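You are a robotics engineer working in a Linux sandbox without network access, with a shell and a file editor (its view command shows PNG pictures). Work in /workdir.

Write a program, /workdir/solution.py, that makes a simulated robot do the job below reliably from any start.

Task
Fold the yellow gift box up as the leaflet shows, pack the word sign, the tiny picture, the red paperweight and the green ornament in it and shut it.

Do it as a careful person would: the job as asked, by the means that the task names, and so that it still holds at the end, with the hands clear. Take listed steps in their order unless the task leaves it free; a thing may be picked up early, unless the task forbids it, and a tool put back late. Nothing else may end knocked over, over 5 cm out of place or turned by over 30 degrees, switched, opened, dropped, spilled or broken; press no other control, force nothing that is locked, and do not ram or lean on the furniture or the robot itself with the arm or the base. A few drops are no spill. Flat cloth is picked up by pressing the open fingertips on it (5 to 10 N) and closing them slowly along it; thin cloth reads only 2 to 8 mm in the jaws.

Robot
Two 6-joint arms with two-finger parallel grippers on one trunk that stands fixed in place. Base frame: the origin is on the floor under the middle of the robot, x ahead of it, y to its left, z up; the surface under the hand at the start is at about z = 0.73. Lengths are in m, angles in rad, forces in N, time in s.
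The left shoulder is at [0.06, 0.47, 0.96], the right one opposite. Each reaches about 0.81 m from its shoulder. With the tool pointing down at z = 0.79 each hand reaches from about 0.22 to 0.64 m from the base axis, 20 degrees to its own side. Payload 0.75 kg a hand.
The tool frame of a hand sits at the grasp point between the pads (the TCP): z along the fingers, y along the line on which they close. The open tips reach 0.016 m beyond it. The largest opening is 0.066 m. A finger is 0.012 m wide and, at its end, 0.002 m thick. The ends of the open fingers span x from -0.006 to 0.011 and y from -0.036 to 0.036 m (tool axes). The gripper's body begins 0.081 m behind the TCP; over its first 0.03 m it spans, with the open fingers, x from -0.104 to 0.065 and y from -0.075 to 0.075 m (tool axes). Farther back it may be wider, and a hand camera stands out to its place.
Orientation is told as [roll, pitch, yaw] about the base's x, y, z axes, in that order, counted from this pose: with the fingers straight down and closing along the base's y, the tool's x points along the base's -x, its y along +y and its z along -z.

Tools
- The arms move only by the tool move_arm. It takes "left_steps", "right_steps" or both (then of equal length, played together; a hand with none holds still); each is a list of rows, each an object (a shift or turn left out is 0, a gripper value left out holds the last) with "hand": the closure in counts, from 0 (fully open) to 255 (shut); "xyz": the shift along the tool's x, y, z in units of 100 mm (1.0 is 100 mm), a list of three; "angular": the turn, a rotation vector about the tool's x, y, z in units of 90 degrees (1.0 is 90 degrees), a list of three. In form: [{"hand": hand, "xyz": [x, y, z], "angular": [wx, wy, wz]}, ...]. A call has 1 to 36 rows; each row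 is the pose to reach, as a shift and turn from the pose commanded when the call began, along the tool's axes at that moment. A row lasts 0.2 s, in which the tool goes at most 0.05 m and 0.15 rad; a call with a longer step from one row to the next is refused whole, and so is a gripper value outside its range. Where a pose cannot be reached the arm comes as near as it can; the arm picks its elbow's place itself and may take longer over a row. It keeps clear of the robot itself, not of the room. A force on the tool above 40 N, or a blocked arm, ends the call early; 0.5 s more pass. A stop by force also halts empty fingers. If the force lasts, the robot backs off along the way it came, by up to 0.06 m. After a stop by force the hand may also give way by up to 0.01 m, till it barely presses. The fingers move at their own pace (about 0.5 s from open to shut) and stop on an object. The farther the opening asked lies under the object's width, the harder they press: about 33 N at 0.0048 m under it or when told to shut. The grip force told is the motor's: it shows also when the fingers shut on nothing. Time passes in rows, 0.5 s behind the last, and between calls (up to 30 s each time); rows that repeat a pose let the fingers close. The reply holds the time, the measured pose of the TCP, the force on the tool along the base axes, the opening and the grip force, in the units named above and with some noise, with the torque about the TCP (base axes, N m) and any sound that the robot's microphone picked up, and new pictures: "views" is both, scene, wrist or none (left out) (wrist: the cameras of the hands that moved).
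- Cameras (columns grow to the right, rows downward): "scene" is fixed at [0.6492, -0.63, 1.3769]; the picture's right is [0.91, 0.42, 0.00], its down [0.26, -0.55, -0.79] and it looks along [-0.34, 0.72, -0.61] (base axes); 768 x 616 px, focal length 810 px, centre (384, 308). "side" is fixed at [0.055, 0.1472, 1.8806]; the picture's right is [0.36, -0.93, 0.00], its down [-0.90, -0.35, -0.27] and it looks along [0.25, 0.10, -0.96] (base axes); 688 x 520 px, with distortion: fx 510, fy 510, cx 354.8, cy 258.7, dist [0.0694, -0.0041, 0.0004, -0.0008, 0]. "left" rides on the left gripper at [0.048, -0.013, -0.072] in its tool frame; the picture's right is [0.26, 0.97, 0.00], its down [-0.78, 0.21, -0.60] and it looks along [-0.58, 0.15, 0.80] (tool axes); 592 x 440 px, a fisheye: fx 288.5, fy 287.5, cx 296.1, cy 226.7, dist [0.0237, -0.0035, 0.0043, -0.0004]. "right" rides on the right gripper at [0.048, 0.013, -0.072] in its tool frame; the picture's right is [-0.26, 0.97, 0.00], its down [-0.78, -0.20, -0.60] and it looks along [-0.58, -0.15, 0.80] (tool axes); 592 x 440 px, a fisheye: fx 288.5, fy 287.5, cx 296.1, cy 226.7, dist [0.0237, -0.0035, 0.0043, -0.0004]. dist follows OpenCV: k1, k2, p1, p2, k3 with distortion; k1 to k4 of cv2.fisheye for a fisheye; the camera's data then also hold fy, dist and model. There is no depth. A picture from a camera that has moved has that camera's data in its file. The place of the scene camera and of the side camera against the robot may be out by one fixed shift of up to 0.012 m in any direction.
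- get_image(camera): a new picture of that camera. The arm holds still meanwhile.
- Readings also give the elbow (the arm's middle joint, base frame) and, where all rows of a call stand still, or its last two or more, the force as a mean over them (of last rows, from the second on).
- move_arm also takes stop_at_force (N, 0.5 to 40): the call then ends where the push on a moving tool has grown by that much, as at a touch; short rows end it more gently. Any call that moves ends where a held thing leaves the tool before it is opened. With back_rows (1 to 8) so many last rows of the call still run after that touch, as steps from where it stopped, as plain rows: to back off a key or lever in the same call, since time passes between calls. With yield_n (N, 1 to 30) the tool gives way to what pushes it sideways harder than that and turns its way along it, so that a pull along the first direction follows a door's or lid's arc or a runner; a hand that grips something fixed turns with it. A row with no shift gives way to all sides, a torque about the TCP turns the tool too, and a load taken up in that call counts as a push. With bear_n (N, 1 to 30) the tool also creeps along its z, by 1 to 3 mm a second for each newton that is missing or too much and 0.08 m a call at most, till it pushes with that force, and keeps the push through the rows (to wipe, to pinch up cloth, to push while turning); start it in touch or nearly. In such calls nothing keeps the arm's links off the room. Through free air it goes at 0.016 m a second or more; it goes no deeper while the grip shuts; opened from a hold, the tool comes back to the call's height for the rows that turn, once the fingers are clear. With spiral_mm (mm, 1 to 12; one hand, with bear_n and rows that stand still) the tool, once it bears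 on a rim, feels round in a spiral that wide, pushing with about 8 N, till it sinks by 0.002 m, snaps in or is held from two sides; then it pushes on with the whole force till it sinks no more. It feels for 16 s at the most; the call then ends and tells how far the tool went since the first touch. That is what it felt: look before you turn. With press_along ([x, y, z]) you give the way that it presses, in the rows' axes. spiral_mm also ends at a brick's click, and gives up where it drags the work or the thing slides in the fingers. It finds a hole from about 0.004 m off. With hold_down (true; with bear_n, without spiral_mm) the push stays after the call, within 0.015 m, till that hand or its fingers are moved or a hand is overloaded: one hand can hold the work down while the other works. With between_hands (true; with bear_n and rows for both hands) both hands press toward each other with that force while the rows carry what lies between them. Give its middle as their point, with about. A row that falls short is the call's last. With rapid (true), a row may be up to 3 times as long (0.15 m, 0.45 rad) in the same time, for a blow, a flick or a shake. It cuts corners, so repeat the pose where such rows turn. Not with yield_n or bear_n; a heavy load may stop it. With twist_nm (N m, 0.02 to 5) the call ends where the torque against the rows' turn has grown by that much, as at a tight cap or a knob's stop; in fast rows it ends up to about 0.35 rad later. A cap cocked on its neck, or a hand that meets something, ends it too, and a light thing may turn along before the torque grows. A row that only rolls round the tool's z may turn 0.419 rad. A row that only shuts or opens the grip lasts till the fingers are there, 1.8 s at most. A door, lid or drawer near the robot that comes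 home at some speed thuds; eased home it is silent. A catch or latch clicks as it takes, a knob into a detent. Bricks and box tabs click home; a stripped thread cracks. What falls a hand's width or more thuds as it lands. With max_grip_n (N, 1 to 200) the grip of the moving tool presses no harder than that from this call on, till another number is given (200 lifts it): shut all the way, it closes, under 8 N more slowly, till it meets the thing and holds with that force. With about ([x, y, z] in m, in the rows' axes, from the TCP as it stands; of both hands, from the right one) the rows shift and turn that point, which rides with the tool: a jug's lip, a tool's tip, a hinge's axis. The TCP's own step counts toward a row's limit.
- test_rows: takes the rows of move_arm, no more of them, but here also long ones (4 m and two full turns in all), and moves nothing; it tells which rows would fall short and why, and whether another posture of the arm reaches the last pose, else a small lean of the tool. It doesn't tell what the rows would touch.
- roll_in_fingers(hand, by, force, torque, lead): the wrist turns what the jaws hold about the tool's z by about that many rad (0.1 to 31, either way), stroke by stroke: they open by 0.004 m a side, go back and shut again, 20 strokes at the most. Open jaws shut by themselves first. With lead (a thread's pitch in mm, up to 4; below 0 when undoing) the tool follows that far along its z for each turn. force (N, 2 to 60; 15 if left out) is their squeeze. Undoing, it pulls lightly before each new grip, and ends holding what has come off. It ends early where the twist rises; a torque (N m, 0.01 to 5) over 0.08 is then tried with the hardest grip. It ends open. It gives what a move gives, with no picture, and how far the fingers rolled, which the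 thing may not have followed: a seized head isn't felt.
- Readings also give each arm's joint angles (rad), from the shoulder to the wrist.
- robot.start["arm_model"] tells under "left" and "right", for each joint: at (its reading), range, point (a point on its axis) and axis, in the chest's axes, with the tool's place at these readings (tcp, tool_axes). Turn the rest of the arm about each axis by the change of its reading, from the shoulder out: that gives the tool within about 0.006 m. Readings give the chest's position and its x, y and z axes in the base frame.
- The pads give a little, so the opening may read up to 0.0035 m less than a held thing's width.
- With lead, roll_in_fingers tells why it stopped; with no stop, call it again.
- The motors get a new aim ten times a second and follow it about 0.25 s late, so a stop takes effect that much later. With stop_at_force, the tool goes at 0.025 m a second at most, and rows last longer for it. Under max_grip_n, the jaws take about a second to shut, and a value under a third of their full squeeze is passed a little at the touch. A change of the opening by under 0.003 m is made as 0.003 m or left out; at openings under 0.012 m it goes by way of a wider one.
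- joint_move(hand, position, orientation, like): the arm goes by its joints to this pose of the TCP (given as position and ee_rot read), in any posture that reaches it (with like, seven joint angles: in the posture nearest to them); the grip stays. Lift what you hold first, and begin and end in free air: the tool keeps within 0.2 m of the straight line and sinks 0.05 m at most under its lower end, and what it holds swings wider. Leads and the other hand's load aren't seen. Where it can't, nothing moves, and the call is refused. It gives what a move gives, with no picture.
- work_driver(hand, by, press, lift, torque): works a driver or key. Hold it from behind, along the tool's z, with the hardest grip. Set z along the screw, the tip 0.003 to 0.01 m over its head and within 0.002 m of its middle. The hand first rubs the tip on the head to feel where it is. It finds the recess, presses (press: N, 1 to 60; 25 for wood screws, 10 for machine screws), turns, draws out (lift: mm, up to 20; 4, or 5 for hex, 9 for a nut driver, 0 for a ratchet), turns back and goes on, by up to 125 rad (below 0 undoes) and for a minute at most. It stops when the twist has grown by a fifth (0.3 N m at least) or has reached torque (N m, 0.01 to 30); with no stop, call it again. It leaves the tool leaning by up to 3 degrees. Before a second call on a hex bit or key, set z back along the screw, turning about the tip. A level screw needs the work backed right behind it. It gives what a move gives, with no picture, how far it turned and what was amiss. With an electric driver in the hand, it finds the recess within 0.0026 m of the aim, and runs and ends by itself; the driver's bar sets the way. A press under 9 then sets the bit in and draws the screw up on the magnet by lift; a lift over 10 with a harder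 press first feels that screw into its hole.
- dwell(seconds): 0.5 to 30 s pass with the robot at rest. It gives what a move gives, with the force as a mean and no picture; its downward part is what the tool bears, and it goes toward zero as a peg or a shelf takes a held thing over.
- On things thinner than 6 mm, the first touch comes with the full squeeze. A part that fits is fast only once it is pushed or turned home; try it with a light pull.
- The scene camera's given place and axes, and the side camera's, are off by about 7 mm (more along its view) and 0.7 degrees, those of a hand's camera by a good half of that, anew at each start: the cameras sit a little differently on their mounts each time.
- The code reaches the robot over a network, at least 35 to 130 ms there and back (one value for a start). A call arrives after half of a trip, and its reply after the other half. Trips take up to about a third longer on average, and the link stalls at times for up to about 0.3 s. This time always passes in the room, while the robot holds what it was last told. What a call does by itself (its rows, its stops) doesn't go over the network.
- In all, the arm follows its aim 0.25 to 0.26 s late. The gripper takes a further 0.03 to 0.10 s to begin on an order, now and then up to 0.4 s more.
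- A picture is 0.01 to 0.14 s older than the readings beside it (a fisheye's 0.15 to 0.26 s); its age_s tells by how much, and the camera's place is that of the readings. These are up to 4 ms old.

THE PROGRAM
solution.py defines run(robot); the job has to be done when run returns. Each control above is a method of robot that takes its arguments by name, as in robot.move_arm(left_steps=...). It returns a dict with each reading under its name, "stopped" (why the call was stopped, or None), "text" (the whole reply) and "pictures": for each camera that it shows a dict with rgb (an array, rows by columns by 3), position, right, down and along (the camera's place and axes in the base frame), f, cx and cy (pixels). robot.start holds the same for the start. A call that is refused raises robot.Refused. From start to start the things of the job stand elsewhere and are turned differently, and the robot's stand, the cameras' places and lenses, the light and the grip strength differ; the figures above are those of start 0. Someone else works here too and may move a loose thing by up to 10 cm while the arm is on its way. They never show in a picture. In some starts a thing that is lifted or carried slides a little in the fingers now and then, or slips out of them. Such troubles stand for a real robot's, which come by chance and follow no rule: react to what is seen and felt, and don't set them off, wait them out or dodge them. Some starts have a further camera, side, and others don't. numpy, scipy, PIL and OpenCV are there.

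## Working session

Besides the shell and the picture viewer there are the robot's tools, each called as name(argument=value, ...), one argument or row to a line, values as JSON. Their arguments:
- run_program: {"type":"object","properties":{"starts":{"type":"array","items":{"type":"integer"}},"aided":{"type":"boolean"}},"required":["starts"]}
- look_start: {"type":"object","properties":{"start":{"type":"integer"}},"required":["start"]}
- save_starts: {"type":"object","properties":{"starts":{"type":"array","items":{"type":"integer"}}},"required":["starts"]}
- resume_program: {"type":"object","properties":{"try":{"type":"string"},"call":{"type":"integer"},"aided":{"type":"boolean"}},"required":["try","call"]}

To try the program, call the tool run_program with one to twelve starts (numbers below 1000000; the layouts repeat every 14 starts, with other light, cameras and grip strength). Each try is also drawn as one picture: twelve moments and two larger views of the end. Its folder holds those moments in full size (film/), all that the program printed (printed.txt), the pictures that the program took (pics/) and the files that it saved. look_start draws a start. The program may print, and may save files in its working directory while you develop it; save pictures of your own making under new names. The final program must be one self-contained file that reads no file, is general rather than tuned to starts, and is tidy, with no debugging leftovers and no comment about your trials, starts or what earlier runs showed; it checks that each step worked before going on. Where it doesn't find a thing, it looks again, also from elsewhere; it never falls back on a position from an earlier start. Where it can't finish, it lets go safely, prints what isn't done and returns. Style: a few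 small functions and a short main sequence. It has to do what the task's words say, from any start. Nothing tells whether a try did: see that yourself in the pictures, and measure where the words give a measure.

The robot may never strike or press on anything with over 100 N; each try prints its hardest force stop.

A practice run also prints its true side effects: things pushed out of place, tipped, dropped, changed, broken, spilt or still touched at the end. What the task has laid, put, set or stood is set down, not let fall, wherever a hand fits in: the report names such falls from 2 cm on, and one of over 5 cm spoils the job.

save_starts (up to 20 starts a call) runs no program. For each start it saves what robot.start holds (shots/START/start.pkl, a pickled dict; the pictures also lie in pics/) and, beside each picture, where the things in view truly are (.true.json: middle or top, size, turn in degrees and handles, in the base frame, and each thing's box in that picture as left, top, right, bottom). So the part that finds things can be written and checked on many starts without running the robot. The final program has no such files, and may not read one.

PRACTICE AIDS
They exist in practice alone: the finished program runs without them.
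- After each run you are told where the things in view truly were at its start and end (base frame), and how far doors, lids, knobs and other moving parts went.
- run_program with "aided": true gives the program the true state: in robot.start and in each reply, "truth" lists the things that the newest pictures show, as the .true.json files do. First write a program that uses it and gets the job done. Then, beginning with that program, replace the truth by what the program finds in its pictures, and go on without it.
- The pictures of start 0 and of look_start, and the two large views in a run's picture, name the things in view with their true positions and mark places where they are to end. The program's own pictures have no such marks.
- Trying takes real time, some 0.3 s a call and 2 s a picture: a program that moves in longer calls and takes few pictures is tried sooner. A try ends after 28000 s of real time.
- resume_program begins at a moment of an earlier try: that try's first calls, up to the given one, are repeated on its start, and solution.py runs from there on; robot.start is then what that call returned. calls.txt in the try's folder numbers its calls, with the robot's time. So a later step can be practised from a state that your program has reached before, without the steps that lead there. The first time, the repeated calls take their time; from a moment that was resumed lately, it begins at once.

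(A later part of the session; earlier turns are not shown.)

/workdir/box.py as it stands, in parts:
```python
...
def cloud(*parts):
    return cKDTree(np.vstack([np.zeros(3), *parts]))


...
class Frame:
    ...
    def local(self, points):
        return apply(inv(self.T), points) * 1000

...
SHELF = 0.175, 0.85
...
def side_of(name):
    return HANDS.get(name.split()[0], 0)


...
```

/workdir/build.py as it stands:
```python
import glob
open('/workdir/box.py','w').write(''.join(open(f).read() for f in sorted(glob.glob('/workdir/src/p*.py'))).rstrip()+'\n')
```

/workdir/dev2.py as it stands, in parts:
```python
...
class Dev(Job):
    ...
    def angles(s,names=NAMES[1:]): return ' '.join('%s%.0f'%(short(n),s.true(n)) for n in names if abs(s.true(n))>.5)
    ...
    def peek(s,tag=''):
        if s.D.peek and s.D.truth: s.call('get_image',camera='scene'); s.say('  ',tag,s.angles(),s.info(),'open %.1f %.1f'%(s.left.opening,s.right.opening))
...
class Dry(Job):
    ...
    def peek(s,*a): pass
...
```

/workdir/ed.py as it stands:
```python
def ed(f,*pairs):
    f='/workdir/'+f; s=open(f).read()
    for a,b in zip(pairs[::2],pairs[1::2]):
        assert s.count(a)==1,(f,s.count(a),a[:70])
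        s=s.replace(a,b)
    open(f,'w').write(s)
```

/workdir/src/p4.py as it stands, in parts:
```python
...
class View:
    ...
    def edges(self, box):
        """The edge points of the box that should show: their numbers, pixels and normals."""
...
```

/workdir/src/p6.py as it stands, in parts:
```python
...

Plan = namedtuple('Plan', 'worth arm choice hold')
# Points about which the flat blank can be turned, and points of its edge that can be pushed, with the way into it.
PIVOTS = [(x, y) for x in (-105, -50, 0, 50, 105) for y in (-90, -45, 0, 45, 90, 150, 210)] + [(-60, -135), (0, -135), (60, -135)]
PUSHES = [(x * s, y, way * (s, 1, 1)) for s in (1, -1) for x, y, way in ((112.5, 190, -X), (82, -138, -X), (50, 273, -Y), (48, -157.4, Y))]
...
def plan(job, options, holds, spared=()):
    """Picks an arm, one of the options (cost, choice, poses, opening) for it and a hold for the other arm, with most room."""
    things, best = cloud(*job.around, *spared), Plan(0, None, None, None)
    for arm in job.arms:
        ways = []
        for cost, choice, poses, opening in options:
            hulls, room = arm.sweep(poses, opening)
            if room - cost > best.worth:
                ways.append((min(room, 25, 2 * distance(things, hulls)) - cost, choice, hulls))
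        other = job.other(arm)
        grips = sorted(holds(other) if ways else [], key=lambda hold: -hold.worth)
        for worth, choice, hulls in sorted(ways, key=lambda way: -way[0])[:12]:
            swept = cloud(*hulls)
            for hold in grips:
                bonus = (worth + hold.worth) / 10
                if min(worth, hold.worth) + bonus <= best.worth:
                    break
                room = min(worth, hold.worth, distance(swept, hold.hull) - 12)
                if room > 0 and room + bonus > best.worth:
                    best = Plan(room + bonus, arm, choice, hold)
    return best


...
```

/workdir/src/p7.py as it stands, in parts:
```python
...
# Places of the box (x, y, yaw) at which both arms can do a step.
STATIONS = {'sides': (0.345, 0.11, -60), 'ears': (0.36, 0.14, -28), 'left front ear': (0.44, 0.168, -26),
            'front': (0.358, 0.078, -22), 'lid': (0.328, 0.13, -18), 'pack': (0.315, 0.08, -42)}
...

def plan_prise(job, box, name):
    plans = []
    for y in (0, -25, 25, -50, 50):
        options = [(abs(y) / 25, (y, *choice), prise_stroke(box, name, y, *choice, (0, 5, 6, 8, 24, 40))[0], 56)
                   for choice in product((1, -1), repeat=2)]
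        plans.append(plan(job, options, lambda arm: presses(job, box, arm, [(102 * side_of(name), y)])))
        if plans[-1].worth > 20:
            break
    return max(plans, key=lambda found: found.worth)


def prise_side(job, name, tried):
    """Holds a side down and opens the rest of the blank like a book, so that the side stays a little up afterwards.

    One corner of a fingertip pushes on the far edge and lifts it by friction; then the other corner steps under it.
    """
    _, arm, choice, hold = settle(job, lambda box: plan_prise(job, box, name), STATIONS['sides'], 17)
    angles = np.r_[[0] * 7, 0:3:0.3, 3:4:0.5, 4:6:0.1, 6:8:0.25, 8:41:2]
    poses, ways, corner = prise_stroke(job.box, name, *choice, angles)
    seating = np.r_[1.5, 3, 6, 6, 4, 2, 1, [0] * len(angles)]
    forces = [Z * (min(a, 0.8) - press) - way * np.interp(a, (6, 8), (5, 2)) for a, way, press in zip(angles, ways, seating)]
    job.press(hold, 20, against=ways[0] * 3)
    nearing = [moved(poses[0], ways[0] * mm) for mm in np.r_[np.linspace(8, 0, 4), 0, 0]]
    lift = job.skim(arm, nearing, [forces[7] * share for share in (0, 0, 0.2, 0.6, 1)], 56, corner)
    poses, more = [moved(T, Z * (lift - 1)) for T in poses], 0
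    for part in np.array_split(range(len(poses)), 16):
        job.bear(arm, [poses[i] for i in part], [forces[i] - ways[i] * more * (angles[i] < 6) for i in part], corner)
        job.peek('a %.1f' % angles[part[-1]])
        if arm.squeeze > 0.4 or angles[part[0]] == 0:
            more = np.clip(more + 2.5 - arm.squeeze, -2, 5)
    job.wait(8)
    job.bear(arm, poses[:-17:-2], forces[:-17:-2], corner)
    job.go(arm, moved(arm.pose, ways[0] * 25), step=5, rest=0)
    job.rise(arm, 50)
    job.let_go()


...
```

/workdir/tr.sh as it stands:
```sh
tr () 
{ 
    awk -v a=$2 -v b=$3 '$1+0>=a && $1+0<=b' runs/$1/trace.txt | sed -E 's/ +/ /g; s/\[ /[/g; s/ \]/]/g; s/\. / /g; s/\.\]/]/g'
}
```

```bash
cd /workdir; . ./tr.sh; head -c 600 runs/093_start1/trace.txt; echo; tr 093_start1 88 118 | cut -c1-220; cat dev2.py | head -120
```

```text
1 l r12 [-50.5 232.3 233.4] [-50.5 166.2 233.4] F [ 7. -5.  2.] o 66.1 g 0.0 miss [-0.5 -0.7 -0.6]
2 r r11 [ -50.1 -365.9  232.9] [ -50.2 -432.   232.9] F [7. 5. 1.] o 66.1 g 0.0 miss [-0.1  1.  -1.1]
5 l r18 [-47.7  69.  166. ] [-54.6   3.3 165.7] F [-8.  1. -0.] o 66.1 g 0.0 miss [-0.7  0.8 -0.7]
7 l r18 [-38.   15.1 110.3] [  7.6 -31.4  98.9] F [-7.  2.  0.] o 66.1 g 0.1 miss [0.3 1.6 0.1]
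9 l r35 [  8.4 109.8 102.2] [-46.5  74.7 113.2] F [ 8.  2. -3.] o 66.1 g 0.0 miss [ 0.9 -2.7  0.9]
11 l r27 [-9.1 26.2 94.6] [-16.9 -33.1  66.4] F [-6.  2.  1.] o 66.1 g 0.1 miss [1.  2.4 0.2]
13 l r17 [-
88 l r5 [-126.3 8.3 1.9] [-70.4 19.6 9.1] F [1 2 -10] o 57.4 g 3.5 miss [0.7 2.2 -1.6]
90 l r5 [-126.4 8.1 7.3] [-70.6 19.5 14.4] F [-1 1 -8] o 57.4 g 3.5 miss [0.4 2 -0.6]
92 l r5 [-126 8.2 13.7] [-70.5 19.6 20.7] F [-5 1 -8] o 57.1 g 2.6 miss [0.4 2.1 -0.1]
94 l r5 [-126 7.9 14.5] [-71.6 20.8 25.8] F [2 3 -6] o 57.1 g 2.6 miss [0.2 2 0.1]
96 l r5 [-125.6 7.3 15.1] [-72.9 22.7 29.9] F [-2 2 2] o 56.8 g 1.9 miss [0.5 1.6 -0]
98 l r5 [-124.8 6.1 16.3] [-73 19.2 34.7] F [-7 -1 2] o 56.5 g 1.6 miss [0.3 0.7 0.1]
100 l r5 [-122.8 6.2 17.7] [-70.5 10.9 40.8] F [-9 -3 4] o 57.4 g 3.3 miss [1.5 0.7 0.3]
102 l r5 [-122.4 6.1 18.7] [-71.9 3.4 45.3] F [-11 -4 4] o 57.1 g 2.6 miss [0.7 0.9 -0.4]
104 l r5 [-120.9 7 22.4] [-71.4 6 50.1] F [2 6 -6] o 56.8 g 1.6 miss [-0.6 1.4 -1]
106 l r5 [-118.4 7.7 25.4] [-69 7.7 53.5] F [3 5 -5] o 56.8 g 1.3 miss [-0.7 1.7 -2.2]
108 l r5 [-114.2 6.9 53.7] [-64.5 7 81.8] F [-4 -1 -2] o 57.1 g 2.8 miss [-2 0.9 -1.8]
110 l r5 [-99.9 6.5 83.4] [-51.6 6.3 111.6] F [1 -1 -5] o 56.0 g 0.0 miss [1.9 0.3 0.9]
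112 l r5 [-87.4 7.1 108.8] [-39.1 7.1 137.1] F [-0 0 -7] o 56.0 g 0.0 miss [1.2 1 1.1]
114 l r5 [-71.1 6.8 131.8] [-22.7 6.4 160] F [-1 1 -7] o 56.0 g 0.0 miss [0.9 0.5 0.8]
117 l r9 [-113.1 5.9 43] [-64.5 5.5 70.8] F [1 -1 2] o 56.0 g 0.1 miss [1.8 -0.2 1.1]
118 l r5 [-136.7 6 42.6] [-88.2 5.5 70.5] F [8 3 -4] o 56.0 g 0.0 miss [1.4 0.1 -0.4]
"""Development wrapper: logs estimates against the truth, saves state for resuming."""
import pickle, copy, traceback, time, sys, os
import box as B
from box import *
np.set_printoptions(precision=3,suppress=True,linewidth=200)
TRUE={'front':'front wall','top':'wall top','inner':'inner wall','back':'back wall','lid':'lid','tuck':'lid flap','left wing':'left lid wing','right wing':'right lid wing'}
def short(n): return {'lid':'LID','tuck':'TK','front':'FW','back':'BW','top':'WT','inner':'IW'}.get(n) or ''.join(w[0] for w in n.split()).upper()
class Dev(Job):
    def __init__(s,robot,run=None):
        super().__init__(robot); s.D=D=type('D',(),{})(); D.log=[]; D.truth={}; D.pics=[]; D.n=0; D.time=robot.start['time']; D.out=open('log.txt','w'); D.tr=open('trace.txt','w'); D.reply=robot.start; D.t0=time.time(); D.peek=True; D.spent=[0,0]
        if run:
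            L=pickle.load(open('/workdir/runs/%s/log.pkl'%run,'rb')); t=robot.start['time']
            k=max(i for i in range(len(L)) if abs(L[i]['time']-t)<=min(abs(l['time']-t) for l in L)+1e-6); D.log=L[:k+1]
            s.__dict__.update(pickle.loads(L[k]['state'])); s.table,s.around=[l for l in D.log if l.get('table')][-1]['table']; D.truth=L[k]['truth']; D.n=L[k]['n']; s.say('restored',k,L[k]['time'],t,L[k].get('tag'))
        else: s.note(robot.start)
    def say(s,*a): print(*a,file=s.D.out,flush=True); print(*a,file=s.D.tr,flush=True)
    def state(s): return pickle.dumps({k:v for k,v in s.__dict__.items() if k not in('robot','D','table','around')})
    def note(s,r):
        D=s.D; D.time=r.get('time',D.time)
        for t in r.get('truth',[]): D.truth[t['name'].replace('yellow gift box ','')]=t
    def mark(s,tag,quiet=False):
        D=s.D; D.log.append(dict(time=D.time,n=D.n,state=s.state(),truth=dict(D.truth),tag=tag,table=(s.table,s.around) if s.table and not any(l.get('table') and l['table'][0] is s.table for l in D.log) else None))
        if not quiet: s.say('== %s: call %d, %.0f s, real %.0f (moves %.0f pics %.0f)'%(tag,D.n,D.time,time.time()-D.t0,*D.spent))
    def call(s,control,**kw):
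        D=s.D; t=time.time(); r=super().call(control,**kw); D.spent[control=='get_image']+=time.time()-t; D.n+=1; s.note(r)
        if control=='get_image':
            for cam,p in r['pictures'].items():
                with open('pics.stream','ab') as f: pickle.dump(dict(n=D.n,cam=cam,picture={**p,'rgb':cv2.imencode('.png',p['rgb'])[1]},state=s.state(),truth=dict(D.truth)),f)
                D.pics.append(0)
        else:
            D.reply=r; extra=[l for l in r['text'].split('\n') if not l.strip().startswith(('left_','right_','time','chest','left joints','right joints','stops so far','hardest press'))]
            if 1:
                for a in s.arms:
                    if a.name+'_steps' in kw:
                        R=s.box.T[:3,:3].T; f=[s.box.local(a.point((0,k*a.opening/2,16))).round(1) for k in (1,-1)]
                        print('%d %s r%d'%(D.n,a.name[0],len(kw[a.name+'_steps'])),*f[:1+(a.opening>1)],'F',(R@r[a.name+'_wrist_force']).round(),'o %.1f g %.1f'%(a.opening,r[a.name+'_grasp_force']),'miss',(R@(a.pose[:3,3]-a.chain(a.goal+a.offset)[0][:3,3])*1000).round(1),file=D.tr,flush=True)
            if extra: s.say('   >> call %d'%D.n,' | '.join(extra)[:200])
        return r
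    def play(s,orders,**kw):
        N=max(map(len,orders.values())); m=1e9
        for i in list(range(0,N,3))+[N-1]:
            H=[np.vstack(a.hull((orders[a][min(i,len(orders[a])-1)]-a.load-a.sag if a in orders else a.q)+a.offset)) for a in s.arms]; m=min(m,distance(cloud(H[0]),H[1]))
        if m<10: s.say('   !! hands within %.0f mm at call %d'%(m,s.D.n))
        return super().play(orders,**kw)
    def true(s,n):
        t=s.D.truth.get(TRUE.get(n,n)) or s.D.truth.get(n+' wall'); return t['now'] if t and 'now' in t else np.nan
    def angles(s,names=NAMES[1:]): return ' '.join('%s%.0f'%(short(n),s.true(n)) for n in names if abs(s.true(n))>.5)
    def info(s):
        t=s.D.truth.get('yellow gift box'); return '(%.3f %.3f %.1f tilt %s)'%(*t['centre'][:2],t['yaw'],t['tilt']) if t else ''
    def peek(s,tag=''):
        if s.D.peek and s.D.truth: s.call('get_image',camera='scene'); s.say('  ',tag,s.angles(),s.info(),'open %.1f %.1f'%(s.left.opening,s.right.opening))
    def wait(s,seconds):
        super().wait(seconds)
        if seconds>10 or getattr(s.D,'peek_all',0): s.peek('held')
    def survey(s):
        super().survey(); s.say('survey',round(s.box.x,3),round(s.box.y,3),round(s.box.yaw,1),s.info(),len(s.table.board)); s.mark('survey')
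    def observe(s,expected={},*a,**k):
        n=len(s.D.pics); super().observe(expected,*a,**k); b=s.box
        s.say('  seen %.3f %.3f %.1f'%(b.x,b.y,b.yaw),s.info(),' '.join('%s %.0f/%.0f'%(short(k),b.angles[k],s.true(k)) for k in NAMES[1:] if k in expected or abs(b.angles[k]-s.true(k))>7),'views %d cert %.2f'%(len(s.D.pics)-n,B.last_cert),'call %d'%s.D.n); s.mark('seen',True)
    def save(s): pickle.dump(s.D.log,open('log.pkl','wb')); f=open('pics.stream','ab+'); f.seek(0); pickle.dump([pickle.load(f) for _ in s.D.pics],open('pics.pkl','wb')); os.remove('pics.stream')
def traced(g,name,show=lambda r,a:''):
    f=getattr(B,name)
    def w(*a,**k):
        r=f(*a,**k); t=show(r,a)
        if t is not None: g.say('  %s'%name,t)
        return r
    setattr(B,name,w)
def stepped(g,name):
    f=getattr(B,name)
    def w(job,*a):
        g.mark('%s %s'%(name,a[0] if a and isinstance(a[0],str) else ''))
        try: return f(job,*a)
        except Trouble as t: g.say('  TROUBLE',t,[(x.name,x.lineno) for x in traceback.extract_tb(t.__traceback__)[1:4]]); raise
    setattr(B,name,w)
def brief(c):
    if isinstance(c,np.ndarray): return str(c[:,2].round(1))+'x%+.0f'%c[2,0] if c.shape==(3,3) else ''
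    if isinstance(c,tuple): return ','.join(map(brief,c))
    if isinstance(c,Flap): return 'y%.0f'%c.crease[1]
    return str(c) if isinstance(c,(int,float)) else ''
def tell(p,box):
    if not p.arm: return 'none'
    h=p.hold; return '%.0f %s %s hold %s %s'%(p.worth,p.arm.name,brief(p.choice),box.local(apply(h.pose,h.finger/1000))[:2].round(),(box.T[:3,:3].T@h.pose[:3,2]).round(1))
def instrument(g):
    import importlib
    cert=B.certainty
    def c(*a): B.last_cert=cert(*a); return B.last_cert
    B.certainty=c; B.print=lambda *a:(g.say('  PRINT',*a),print(*a))
    traced(g,'settle',lambda r,a:tell(r,g.box))
    def gift(r,a):
        p=g.gifts[a[1]]; t=g.D.truth.get(a[1]); l=g.box.local(p.point((0,0,0)))
        return '%s %.2f f%d err(%.0f %.0f) in box (%.0f %.0f %.0f) call %d'%(a[1],p.score,p.floor,(p.x-t['centre'][0])*1e3,(p.y-t['centre'][1])*1e3,l[0],l[1],p.yaw-g.box.yaw,g.D.n) if t else a[1]
    traced(g,'find_gift',gift)
    for n in ('swivel','prise_side','mash_wing','move_gift','draw_nearer','fold_side','fold_ear','fold_front','stand_front','latch_front','carry','raise_lid','turn_flap','mash_flap','pack_gift','shut_lid','swing_lid','tuck_in'):
        if hasattr(B,n): stepped(g,n)
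def drive(robot,main,run=None):
    import importlib; keep=dict(B.__dict__)
    g=Dev(robot,run); instrument(g)
    try: main(g); g.mark('end')
    except Exception as e: g.say('FAILED',repr(e),[(f.name,f.lineno) for f in traceback.extract_tb(e.__traceback__)]); print('FAILED',repr(e))
    finally: g.save(); B.__dict__.update(keep)
class Stub:
    Refused=KeyError
    def __init__(s,n): s.start=pickle.load(open('/workdir/shots/%d/start.pkl'%n,'rb'))
class Dry(Job):
    """Follows orders perfectly, to check plans offline."""
    def __init__(s,n):
        super().__init__(Stub(1)); s.box,s.table=pickle.load(open('/workdir/tables.pkl','rb'))[n]; s.around=s.table.tall+s.table.low; s.calls=0; s.heard='click'; s.near=60
        for a in s.arms: a.q=a.goal=a.joints(pose([0.3,-0.3*a.side,0.98],DOWN))
    def play(s,orders,**kw):
        N=max(map(len,orders.values()))
        for i in list(range(0,N,3))+[N-1]:
            H=[np.vstack(a.hull((orders[a][min(i,len(orders[a])-1)]-a.load-a.sag if a in orders else a.q)+a.offset)) for a in s.arms]; m=distance(cloud(H[0]),H[1]); s.near=min(s.near,m)
            if m<10: print('   !! hands %.0f'%m,[f.name for f in traceback.extract_stack()[-5:-1]])
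        for a in orders: a.force=0; a.squeeze=4; a.q=a.goal; a.opening=a.grip or getattr(s,'held',0)
        s.calls+=1
    def clamp(s,arm,T,opening=46): s.descend(arm,T,opening,slanting=True); s.go(arm,T,grip=0); arm.opening=3
    def wait(s,t): s.held=0
    def peek(s,*a): pass
    def snap(s,arm): pass
    def observe(s,expected={}):
```

```bash
cd /workdir; cat src/p3.py; cat solution.py; cat full_dev.py
```

```text
# ---------------------------------------------------------------- the box

CARD = 3.0
Panel = namedtuple('Panel', 'parent crease way outline')


def make_panels():
    """The flat blank: each panel's parent, a point of its crease, the way it extends from there, and its outline."""
    middle = {
        'base': (None, (0, 0), Y, [(85.5, -70.6), (85.5, 70.6)]),
        'front': ('base', (0, -70.6), -Y, [(85.5, -70.6), (85.5, -109.5)]),
        'top': ('front', (0, -109.5), -Y, [(82.5, -109.5), (82.3, -116.4)]),
        'inner': ('top', (0, -116.4), -Y, [(82.3, -116.4), (81.3, -154.9), (65.5, -154.9), (63, -157.4), (31.5, -157.4), (29, -154.9)]),
        'back': ('base', (0, 70.6), Y, [(85.5, 70.6), (85.5, 109.7)]),
        'lid': ('back', (0, 109.7), Y, [(81.2, 109.7), (81.2, 241)]),
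        'tuck': ('lid', (0, 241), Y, [(76.2, 241), (65.3, 273)])}
    paired = {
        'side': ('base', (85.5, 0), X, [(85.5, -67.2), (125, -67.2), (125, 67.2), (85.5, 67.2)]),
        'front ear': ('%s side', (0, -67.2), -Y, [(88.5, -67.2), (88.5, -117.9), (113.6, -117.9), (123, -97), (123, -67.2)]),
        'back ear': ('%s side', (0, 67.2), Y, [(88.5, 67.2), (88.5, 114.4), (113.2, 114.4), (123, 94), (123, 67.2)]),
        'wing': ('lid', (81.2, 0), X, [(81.2, 115), (90.8, 118.5), (100.1, 128.2), (107.1, 139.4), (112.5, 151.5), (112.5, 223.4), (81.2, 235.7)])}
    panels = {name: Panel(parent, np.array([*crease, CARD / 2]), way, np.array(half + [(-x, y) for x, y in half[::-1]]))
              for name, (parent, crease, way, half) in middle.items()}
    for (hand, s), (name, (parent, crease, way, outline)) in product(HANDS.items(), paired.items()):
        panels[hand + ' ' + name] = Panel(parent.replace('%s', hand), np.array([*crease, CARD / 2]) * (s, 1, 1), way * (s, 1, 1),
                                          np.array(outline) * (s, 1))
    return panels


PANELS = make_panels()
NAMES = list(PANELS)
SIDES = 'right side', 'left side'


def make_edges():
    """Points on all edges of both faces: their panel, place, direction, way into the panel, and crease (-1 on a cut edge)."""
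    rows = []
    for name, panel in PANELS.items():
        spin = np.sign(cv2.contourArea(np.float32(panel.outline), True))
        for a, b in zip(panel.outline, np.roll(panel.outline, -1, 0)):
            along = np.r_[unit(b - a), 0]
            for p in np.linspace(a, b, 2 * int(np.ceil(norm(b - a) / 4)) + 1)[1::2]:
                joined = [other for other in NAMES if other != name
                          and cv2.pointPolygonTest(np.float32(PANELS[other].outline), tuple(p), True) > -0.2]
                crease = NAMES.index(name if joined[0] == panel.parent else joined[0]) if joined else -1
                rows += [(NAMES.index(name), (*p, z), along, spin * np.cross(Z, along), crease) for z in (0, CARD)]
    return [np.array(column) for column in zip(*rows)]


OWNER, FLAT, ALONG, INWARD, CREASE = make_edges()
STENCILS = [cv2.erode(cv2.fillPoly(np.zeros((600, 600), np.uint8), [np.int32((panel.outline + 300) * 8 + 0.5)], 1, shift=3),
                      np.ones((2, 2), np.uint8)) for panel in PANELS.values()]


def folded(angles):
    """Where each panel is (mm, box frame) at these crease angles."""
    places = {'base': np.eye(4)}
    for name in NAMES[1:]:
        parent, crease, way, _ = PANELS[name]
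        R = turn(np.cross(way, Z), angles.get(name, 0))
        places[name] = places[parent] @ pose(crease - R @ crease, R)
    return places


def side_of(name):
    return HANDS.get(name.split()[0], 0)


class Box(Frame):
    """Where the box lies and how far each of its creases is folded."""

    def __init__(self, x, y, yaw, angles):
        super().__init__(x, y, yaw)
        self.angles = {**dict.fromkeys(NAMES, 0), **angles}

    def bent(self, angles):
        return Box(self.x, self.y, self.yaw, {**self.angles, **angles})

    def at(self, x, y, yaw):
        return Box(x, y, yaw, self.angles)

    def edges(self, shift=0.0):
        """The edge points, shifted along their edges, and which of them show as edges."""
        places = np.array(list(folded(self.angles).values()))[OWNER]
        bend = np.array([self.angles[name] for name in NAMES] + [0])[CREASE]
        flat = FLAT + shift * ALONG + INWARD * (FLAT[:, 2] / 2 * np.tan(np.radians(np.clip(bend, 0, 120)) / 2))[:, None]
        return self.point(np.einsum('nij,nj->ni', places[:, :3, :3], flat) + places[:, :3, 3]), (CREASE < 0) | (bend > 25)

    def faces(self):
        """The outlines of both faces of each panel."""
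        return [self.point(apply(M, np.insert(panel.outline, 2, z, 1)))
                for M, panel in zip(folded(self.angles).values(), PANELS.values()) for z in (0, CARD)]

    def standing(self, spared=()):
        """Points on what stands up from the table, leaving out the spared panels."""
        points = self.edges()[0]
        return points[(points[:, 2] > TABLE + 0.012) & ~np.isin(OWNER, [NAMES.index(name) for name in spared])]

    def in_sight(self, eye, points):
        """Which of the points no panel hides from the eye."""
        seen = np.ones(len(points), bool)
        for M, stencil in zip(folded(self.angles).values(), STENCILS):
            start, ends = apply(inv(M), self.local(points)), apply(inv(M), self.local(eye))
            t = (CARD / 2 - start[:, 2]) / (ends[2] - start[:, 2] + 1e-9)
            u, v = np.clip((start + t[:, None] * (ends - start))[:, :2] + 300.5, 0, 599).astype(int).T
            seen &= ~((t > 0) & (t < 1) & (stencil[v, u] > 0))
        return seen

    def tipped(self, y, degrees):
        """The move that tips the box about its line at y, so that the other end rises."""
        T = self.T @ pose(Y * y / 1000)
        return T @ pose(0, turn(X, -np.sign(y) * degrees)) @ inv(T)


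class Flap:
    """A flap whose parent lies on the table, seen at one place along its crease."""

    def __init__(self, name, along):
        panel = PANELS[name]
        self.inward, self.along = -panel.way, np.abs(np.cross(Z, panel.way))
        self.crease = panel.crease + self.along * along
        self.length = ((panel.outline - panel.crease[:2]) @ panel.way[:2]).max()

    def out(self, angle):
        """The way from the crease to the free edge."""
        return Z * sin(angle) - self.inward * cos(angle)

    def under(self, angle, radius):
        """A point of the face that lay on the table."""
        return self.crease + self.out(angle) * radius - self.out(angle + 90) * CARD / 2


import sys; sys.path.insert(0,'/workdir')
from dev2 import *
def main(g):
    g.survey()
    for name in SIDES:
        for t in range(2):
            if g.box.angles[name]<9: B.attempt(g,B.prise_side,name,t,{name:15,opposite(name):g.box.angles[opposite(name)]})
def run(robot): drive(robot,main)
import sys; sys.path.insert(0,'/workdir')
from dev2 import *
def main(g):
    g.survey(); B.fold_sides(g); B.fold_ears(g); B.fold_front_wall(g); B.fold_lid(g); B.pack(g); B.shut(g); g.peek('end')
def run(robot): drive(robot,main)
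```

```bash
cd /workdir; cat t26.py; cat t9.py; ls runs/093_start1/pics | sed -n 20,40p; cat scan2.py | head -30
```

```text
import pickle,cv2,numpy as np,sys
P=pickle.load(open('runs/%s/pics.pkl'%sys.argv[1],'rb')); ns=eval(sys.argv[2])
ims=[]
for p in P:
    if p['n'] in ns:
        im=cv2.imdecode(p['picture']['rgb'],1)[...,::-1].copy(); im=cv2.resize(im,(592,440)); cv2.putText(im,'%d %s'%(p['n'],p['cam']),(5,20),0,.7,(0,0,255),2); ims.append(im)
        t=p['truth']; b=t.get('yellow gift box',{}); print(p['n'],p['cam'],b.get('centre'),b.get('yaw'),b.get('tilt'),{k:round(v['now']) for k,v in t.items() if 'now' in v and k in('front wall','wall top','inner wall','back wall','lid','lid flap','left lid wing','right lid wing')})
while len(ims)%2: ims.append(ims[0]*0)
cv2.imwrite('pics/m.png',np.vstack([np.hstack(ims[i:i+2]) for i in range(0,len(ims),2)]))
from dev2 import *
from multiprocessing import Pool
import io,contextlib
TG={}
def f(n):
    g=Dry(n); t=time.time(); o=io.StringIO(); keep=dict(B.__dict__)
    import json,glob
    for fn in sorted(glob.glob('shots/%d/pics/*.true.json'%n)):
        J=json.load(open(fn)); J=J if isinstance(J,list) else J.get('things',J)
        for x in J:
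            if x['name'] in GIFTS: TG[x['name']]=Place(x['centre'][0]+.004,x['centre'][1]+.004,x['yaw'],BOARD,1)
    def find(job,name,near): job.gifts.setdefault(name,TG[name]); job.gifts[name].score=1; job.look(job.right,near.point((0,0,20)),.15,20,0,0)
    B.find_gift=find; B.spot_gift=lambda v,gift,p,r:p; B.track=lambda b,*a:b; B.certainty=lambda *a:1
    pp=B.plan_pack
    def plan_pack(job,name):
        r=pp(job,name); job.held=GIFTS[name].width; r[0] or print(name,'NONE',end=';'); r[0] and print(name.split()[1][:4],r[0].name[0],r[1][:3,2].round(1),(job.box.T[:3,:3].T@r[2][:3,:3])[:,1:].T.round(1).ravel(),end=';'); return r
    B.plan_pack=plan_pack
    g.say=lambda *a:print(*a,end=';'); 
    traced(g,'settle',lambda r,a:'%.3f %.3f %.0f %s'%(g.box.x,g.box.y,g.box.yaw,(tell(r,g.box).replace('array','').replace(' ','')[:int(os.environ.get('W',3))] if r.hold else ''))); traced(g,'carry',lambda r,a:''); traced(g,'plan_swivel',lambda r,a:'%.0f %s piv %s to %.3f %.3f %.0f push %s'%(r.worth,r.arm.name,g.box.local(apply(r.hold.pose,r.hold.finger/1000))[:2].round(),r.choice[0][-1].x,r.choice[0][-1].y,r.choice[0][-1].yaw,g.box.local(r.choice[1][0][:3,3]).round()))
    B.PACKED=lambda:setattr(g,'box',Box(*STATIONS['pack'],{'front':89,'top':80,'inner':99,'left side':88,'right side':88,'left front ear':90,'right front ear':90,'left back ear':97,'right back ear':97,'back':6,'lid':4,'tuck':62,'left wing':98,'right wing':98}))
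    with contextlib.redirect_stdout(o):
        try: exec(sys.argv[1],B.__dict__,dict(g=g))
        except Exception as e: print('FAILED',repr(e),[(f.name,f.lineno) for f in traceback.extract_tb(e.__traceback__)])
    B.__dict__.update(keep)
    return '%d: %s calls %d near %.0f t %.0f'%(n,o.getvalue().replace('  settle',''),g.calls,g.near,time.time()-t)
if __name__=='__main__':
    for r in Pool(2).map(f,eval(sys.argv[2])): print(r)
017_left.png
019_left.json
019_left.png
022_left.json
022_left.png
027_right.json
027_right.png
030_right.json
030_right.png
033_right.json
033_right.png
036_right.json
036_right.png
039_right.json
039_right.png
042_right.json
042_right.png
085_left.json
085_left.png
089_right.json
089_right.png
from dev2 import *
from multiprocessing import Pool
S={'left side':92,'right side':92}; E0={**S,**{e:-35 for e in NAMES if 'ear' in e}}; E1={**S,**{e:88 for e in NAMES if 'ear' in e}}
F={**E1,'front':89,'top':80,'inner':100}
g=Dry(1 if 0 else 2); g.around=[]
def f(a):
    b=Box(*a[1:],eval(sys.argv[2])); p=eval(sys.argv[1],globals(),dict(b=b)); return p.worth
if __name__=='__main__':
    xs,ys,yaws=eval(sys.argv[3]); R=np.array(Pool(2).map(f,[(0,x,y,w) for w in yaws for x in xs for y in ys])).reshape(len(yaws),len(xs),len(ys))
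    T=pickle.load(open('tables.pkl','rb'))
    print('y:',ys)
    for w,M in zip(yaws,R):
        for x,r in zip(xs,M): print(w,x,' '.join('%3.0f'%v for v in r),'  room',' '.join('%3.0f'%min(t.room_for(Box(x,y,w,eval(sys.argv[2]))) for _,t in T.values()) for y in ys))
```

```bash
cd /workdir; python3 t26.py 093_start1 "(93,101,109,111)"; python3 scan2.py "type('P',(),dict(worth=min(plan_prise(g,b,'right side').worth,plan_prise(g,b.bent({'right side':17}),'left side').worth,plan_side(g,b.bent({'right side':17,'left side':14}),'right side').worth,plan_side(g,b.bent({'right side':90,'left side':14}),'left side').worth)))" "{}" "(0.36,0.37,0.38),(0.09,0.11,0.13),(-50,-60,-70)"
```

```text
93 scene [0.336, 0.097, 0.737] -67.0 4 {'back wall': 1, 'lid': 0, 'front wall': 0, 'right lid wing': 0, 'left lid wing': 0, 'lid flap': 0, 'inner wall': 0, 'wall top': 0}
101 scene [0.336, 0.097, 0.74] -67.0 5 {'back wall': 2, 'lid': 0, 'front wall': 0, 'right lid wing': 0, 'left lid wing': 0, 'lid flap': 0, 'inner wall': 0, 'wall top': 0}
109 scene [0.337, 0.095, 0.753] -67.0 14 {'back wall': 4, 'lid': 0, 'front wall': 0, 'right lid wing': 0, 'left lid wing': 0, 'lid flap': 0, 'inner wall': -1, 'wall top': -2}
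111 scene [0.336, 0.097, 0.732] -67.0 0 {'back wall': 0, 'lid': 0, 'front wall': 1, 'right lid wing': 0, 'left lid wing': 0, 'lid flap': 0, 'inner wall': -1, 'wall top': -1}
y: (0.09, 0.11, 0.13)
-50 0.36   0   0   2   room  -8  10  26
-50 0.37   0   6  16   room -15   3  19
-50 0.38  11  16  10   room -21  -6  13
-60 0.36  25  25  23   room -18  -0  19
-60 0.37  21  25  22   room -22  -7  11
-60 0.38  23  22  22   room -26 -11  -4
-70 0.36  25  25  24   room -27 -13  -7
-70 0.37  25  24  25   room -30 -21 -16
-70 0.38  25  25  22   room -35 -29 -24
```

View /workdir/pics/m.png

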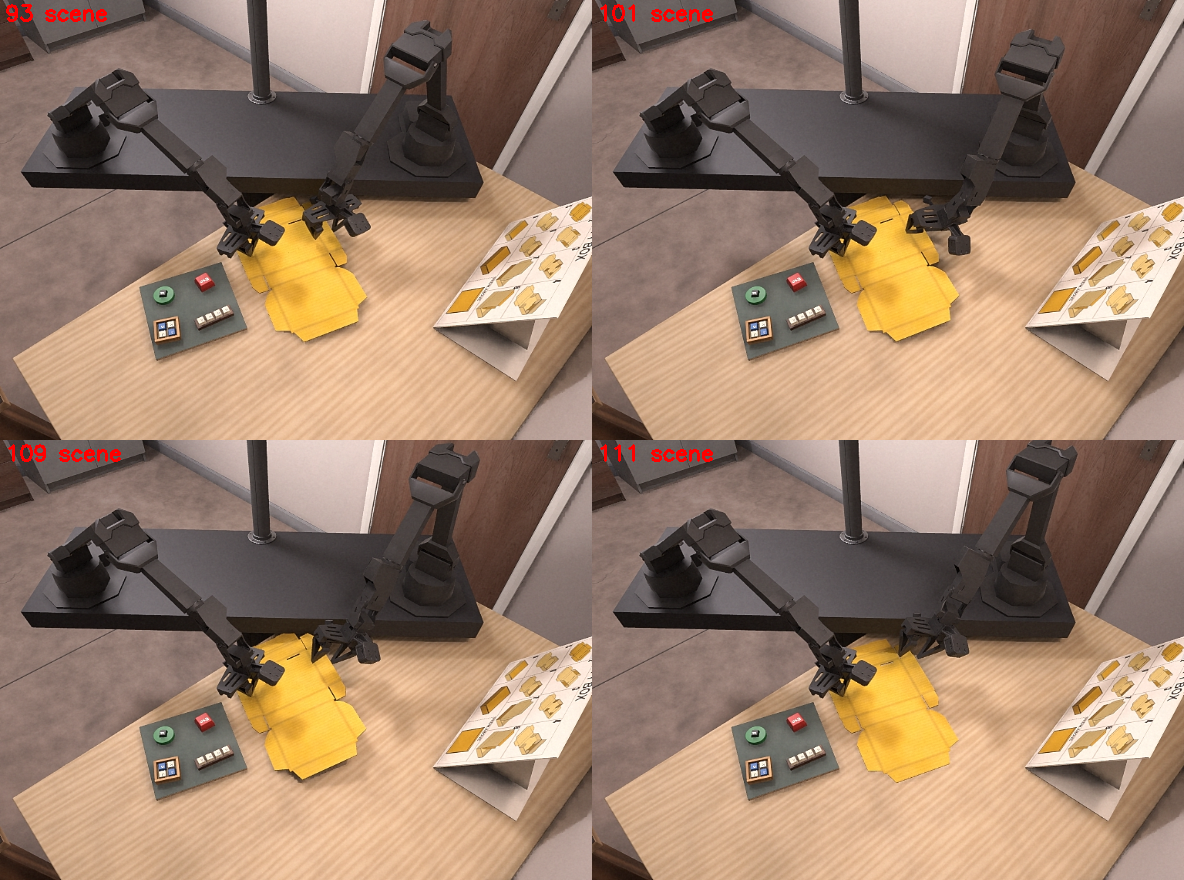

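```bash
cd /workdir; python3 - <<'E'
from ed import ed
ed('src/p7.py',"""        job.peek('a %.1f' % angles[part[-1]])
""","",
"'sides': (0.345, 0.11, -60)","'sides': (0.364, 0.13, -60)",
"""def plan_prise(job, box, name):
    plans = []
""","""def plan_prise(job, box, name):
    points, plans = box.edges()[0], []
    rising = box.local(points)[:, 0] * side_of(name) < 35
    if points[rising, 0].min() < SHELF[0] + 0.006:
        return NO_PLAN
""")
ed('src/p6.py',"""Plan = namedtuple('Plan', 'worth arm choice hold')
""","""Plan = namedtuple('Plan', 'worth arm choice hold')
NO_PLAN = Plan(0, None, None, None)
""","cloud(*job.around, *spared), Plan(0, None, None, None)","cloud(*job.around, *spared), NO_PLAN")
E
python3 build.py; (W=3 timeout 560 python3 t9.py "fold_sides(g)" "[0,2,3,4,5,6,7,8,9,10,11,13]" | cut -c1-420)
```

```text
0:   plan_swivel 28 left piv [ 50. -45.] to 0.366 0.131 -55 push [-118.  190.   15.]; 0.366 0.131 -55 26l; 0.366 0.131 -55 27r; 0.366 0.131 -55 25l; 0.366 0.131 -55 20r; calls 173 near 25 t 10
2:   plan_swivel 29 left piv [105. -45.] to 0.357 0.118 -61 push [-118.  190.   15.]; 0.357 0.118 -61 28l; 0.357 0.118 -61 29r; 0.357 0.118 -61 26r; 0.357 0.118 -61 25l; calls 173 near 31 t 10
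3:   plan_swivel 29 left piv [105. -45.] to 0.358 0.131 -68 push [-118.  190.   15.]; 0.358 0.131 -68 28l; 0.358 0.131 -68 29r; 0.358 0.131 -68 26l; 0.358 0.131 -68 21r; calls 173 near 28 t 10
4:   plan_swivel 29 left piv [  60. -135.] to 0.368 0.134 -59 push [-118.  190.   15.]; 0.368 0.134 -59 28l; 0.368 0.134 -59 28r; 0.368 0.134 -59 26l; 0.368 0.134 -59 22r; calls 173 near 27 t 9
5: right side: the flat box cannot be turned
left side: the flat box cannot be turned
 0.327 -0.025 -89 26l;  carry ; 0.364 0.130 -60 22r; calls 70 near 27 t 42
6:   plan_swivel 28 left piv [-50. -45.] to 0.348 0.125 -53 push [-118.  190.   15.];  plan_swivel 29 left piv [105. -45.] to 0.363 0.128 -61 push [-122.  190.   17.]; 0.363 0.128 -61 28l; 0.363 0.128 -61 28r; 0.363 0.128 -61 26l; 0.363 0.128 -61 21r; calls 208 near 26 t 11
7:  0.356 0.200 -56 25l;  plan_swivel 12 left piv [   0. -135.] to 0.375 0.157 -76 push [-122.  190.   17.]; 0.375 0.157 -76 26r; 0.375 0.157 -76 26l; 0.375 0.157 -76 21r; calls 173 near 25 t 10
8:  0.379 0.158 -84 28l; 0.379 0.158 -84 28r; 0.379 0.158 -84 26r;  carry ; 0.364 0.130 -60 25l; calls 150 near 34 t 10
9:   plan_swivel 19 left piv [-105.  -45.] to 0.386 0.113 -53 push [-118.  190.   15.]; 0.386 0.113 -53 24l; 0.386 0.113 -53 25r; 0.386 0.113 -53 26l; 0.386 0.113 -53 19r; calls 173 near 24 t 12
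10:   plan_swivel 26 right piv [ 50. 150.] to 0.360 0.128 -54 push [  91. -138.   17.]; 0.360 0.128 -54 25l; 0.360 0.128 -54 26r; 0.360 0.128 -54 23l; 0.360 0.128 -54 21r; calls 173 near 29 t 10
11:  0.379 0.066 -59 23l; 0.379 0.066 -59 22r; 0.379 0.066 -59 25l;  carry ; 0.364 0.130 -60 21r; calls 150 near 26 t 14
13:  0.364 0.205 -74 27l;  plan_swivel 15 left piv [105.   0.] to 0.331 0.189 -54 push [122. 190.  17.];  plan_swivel 22 left piv [   0. -135.] to 0.352 0.147 -74 push [-122.  190.   17.]; 0.352 0.147 -74 28r; 0.352 0.147 -74 26l; 0.352 0.147 -74 24r; calls 208 near 31 t 16
```

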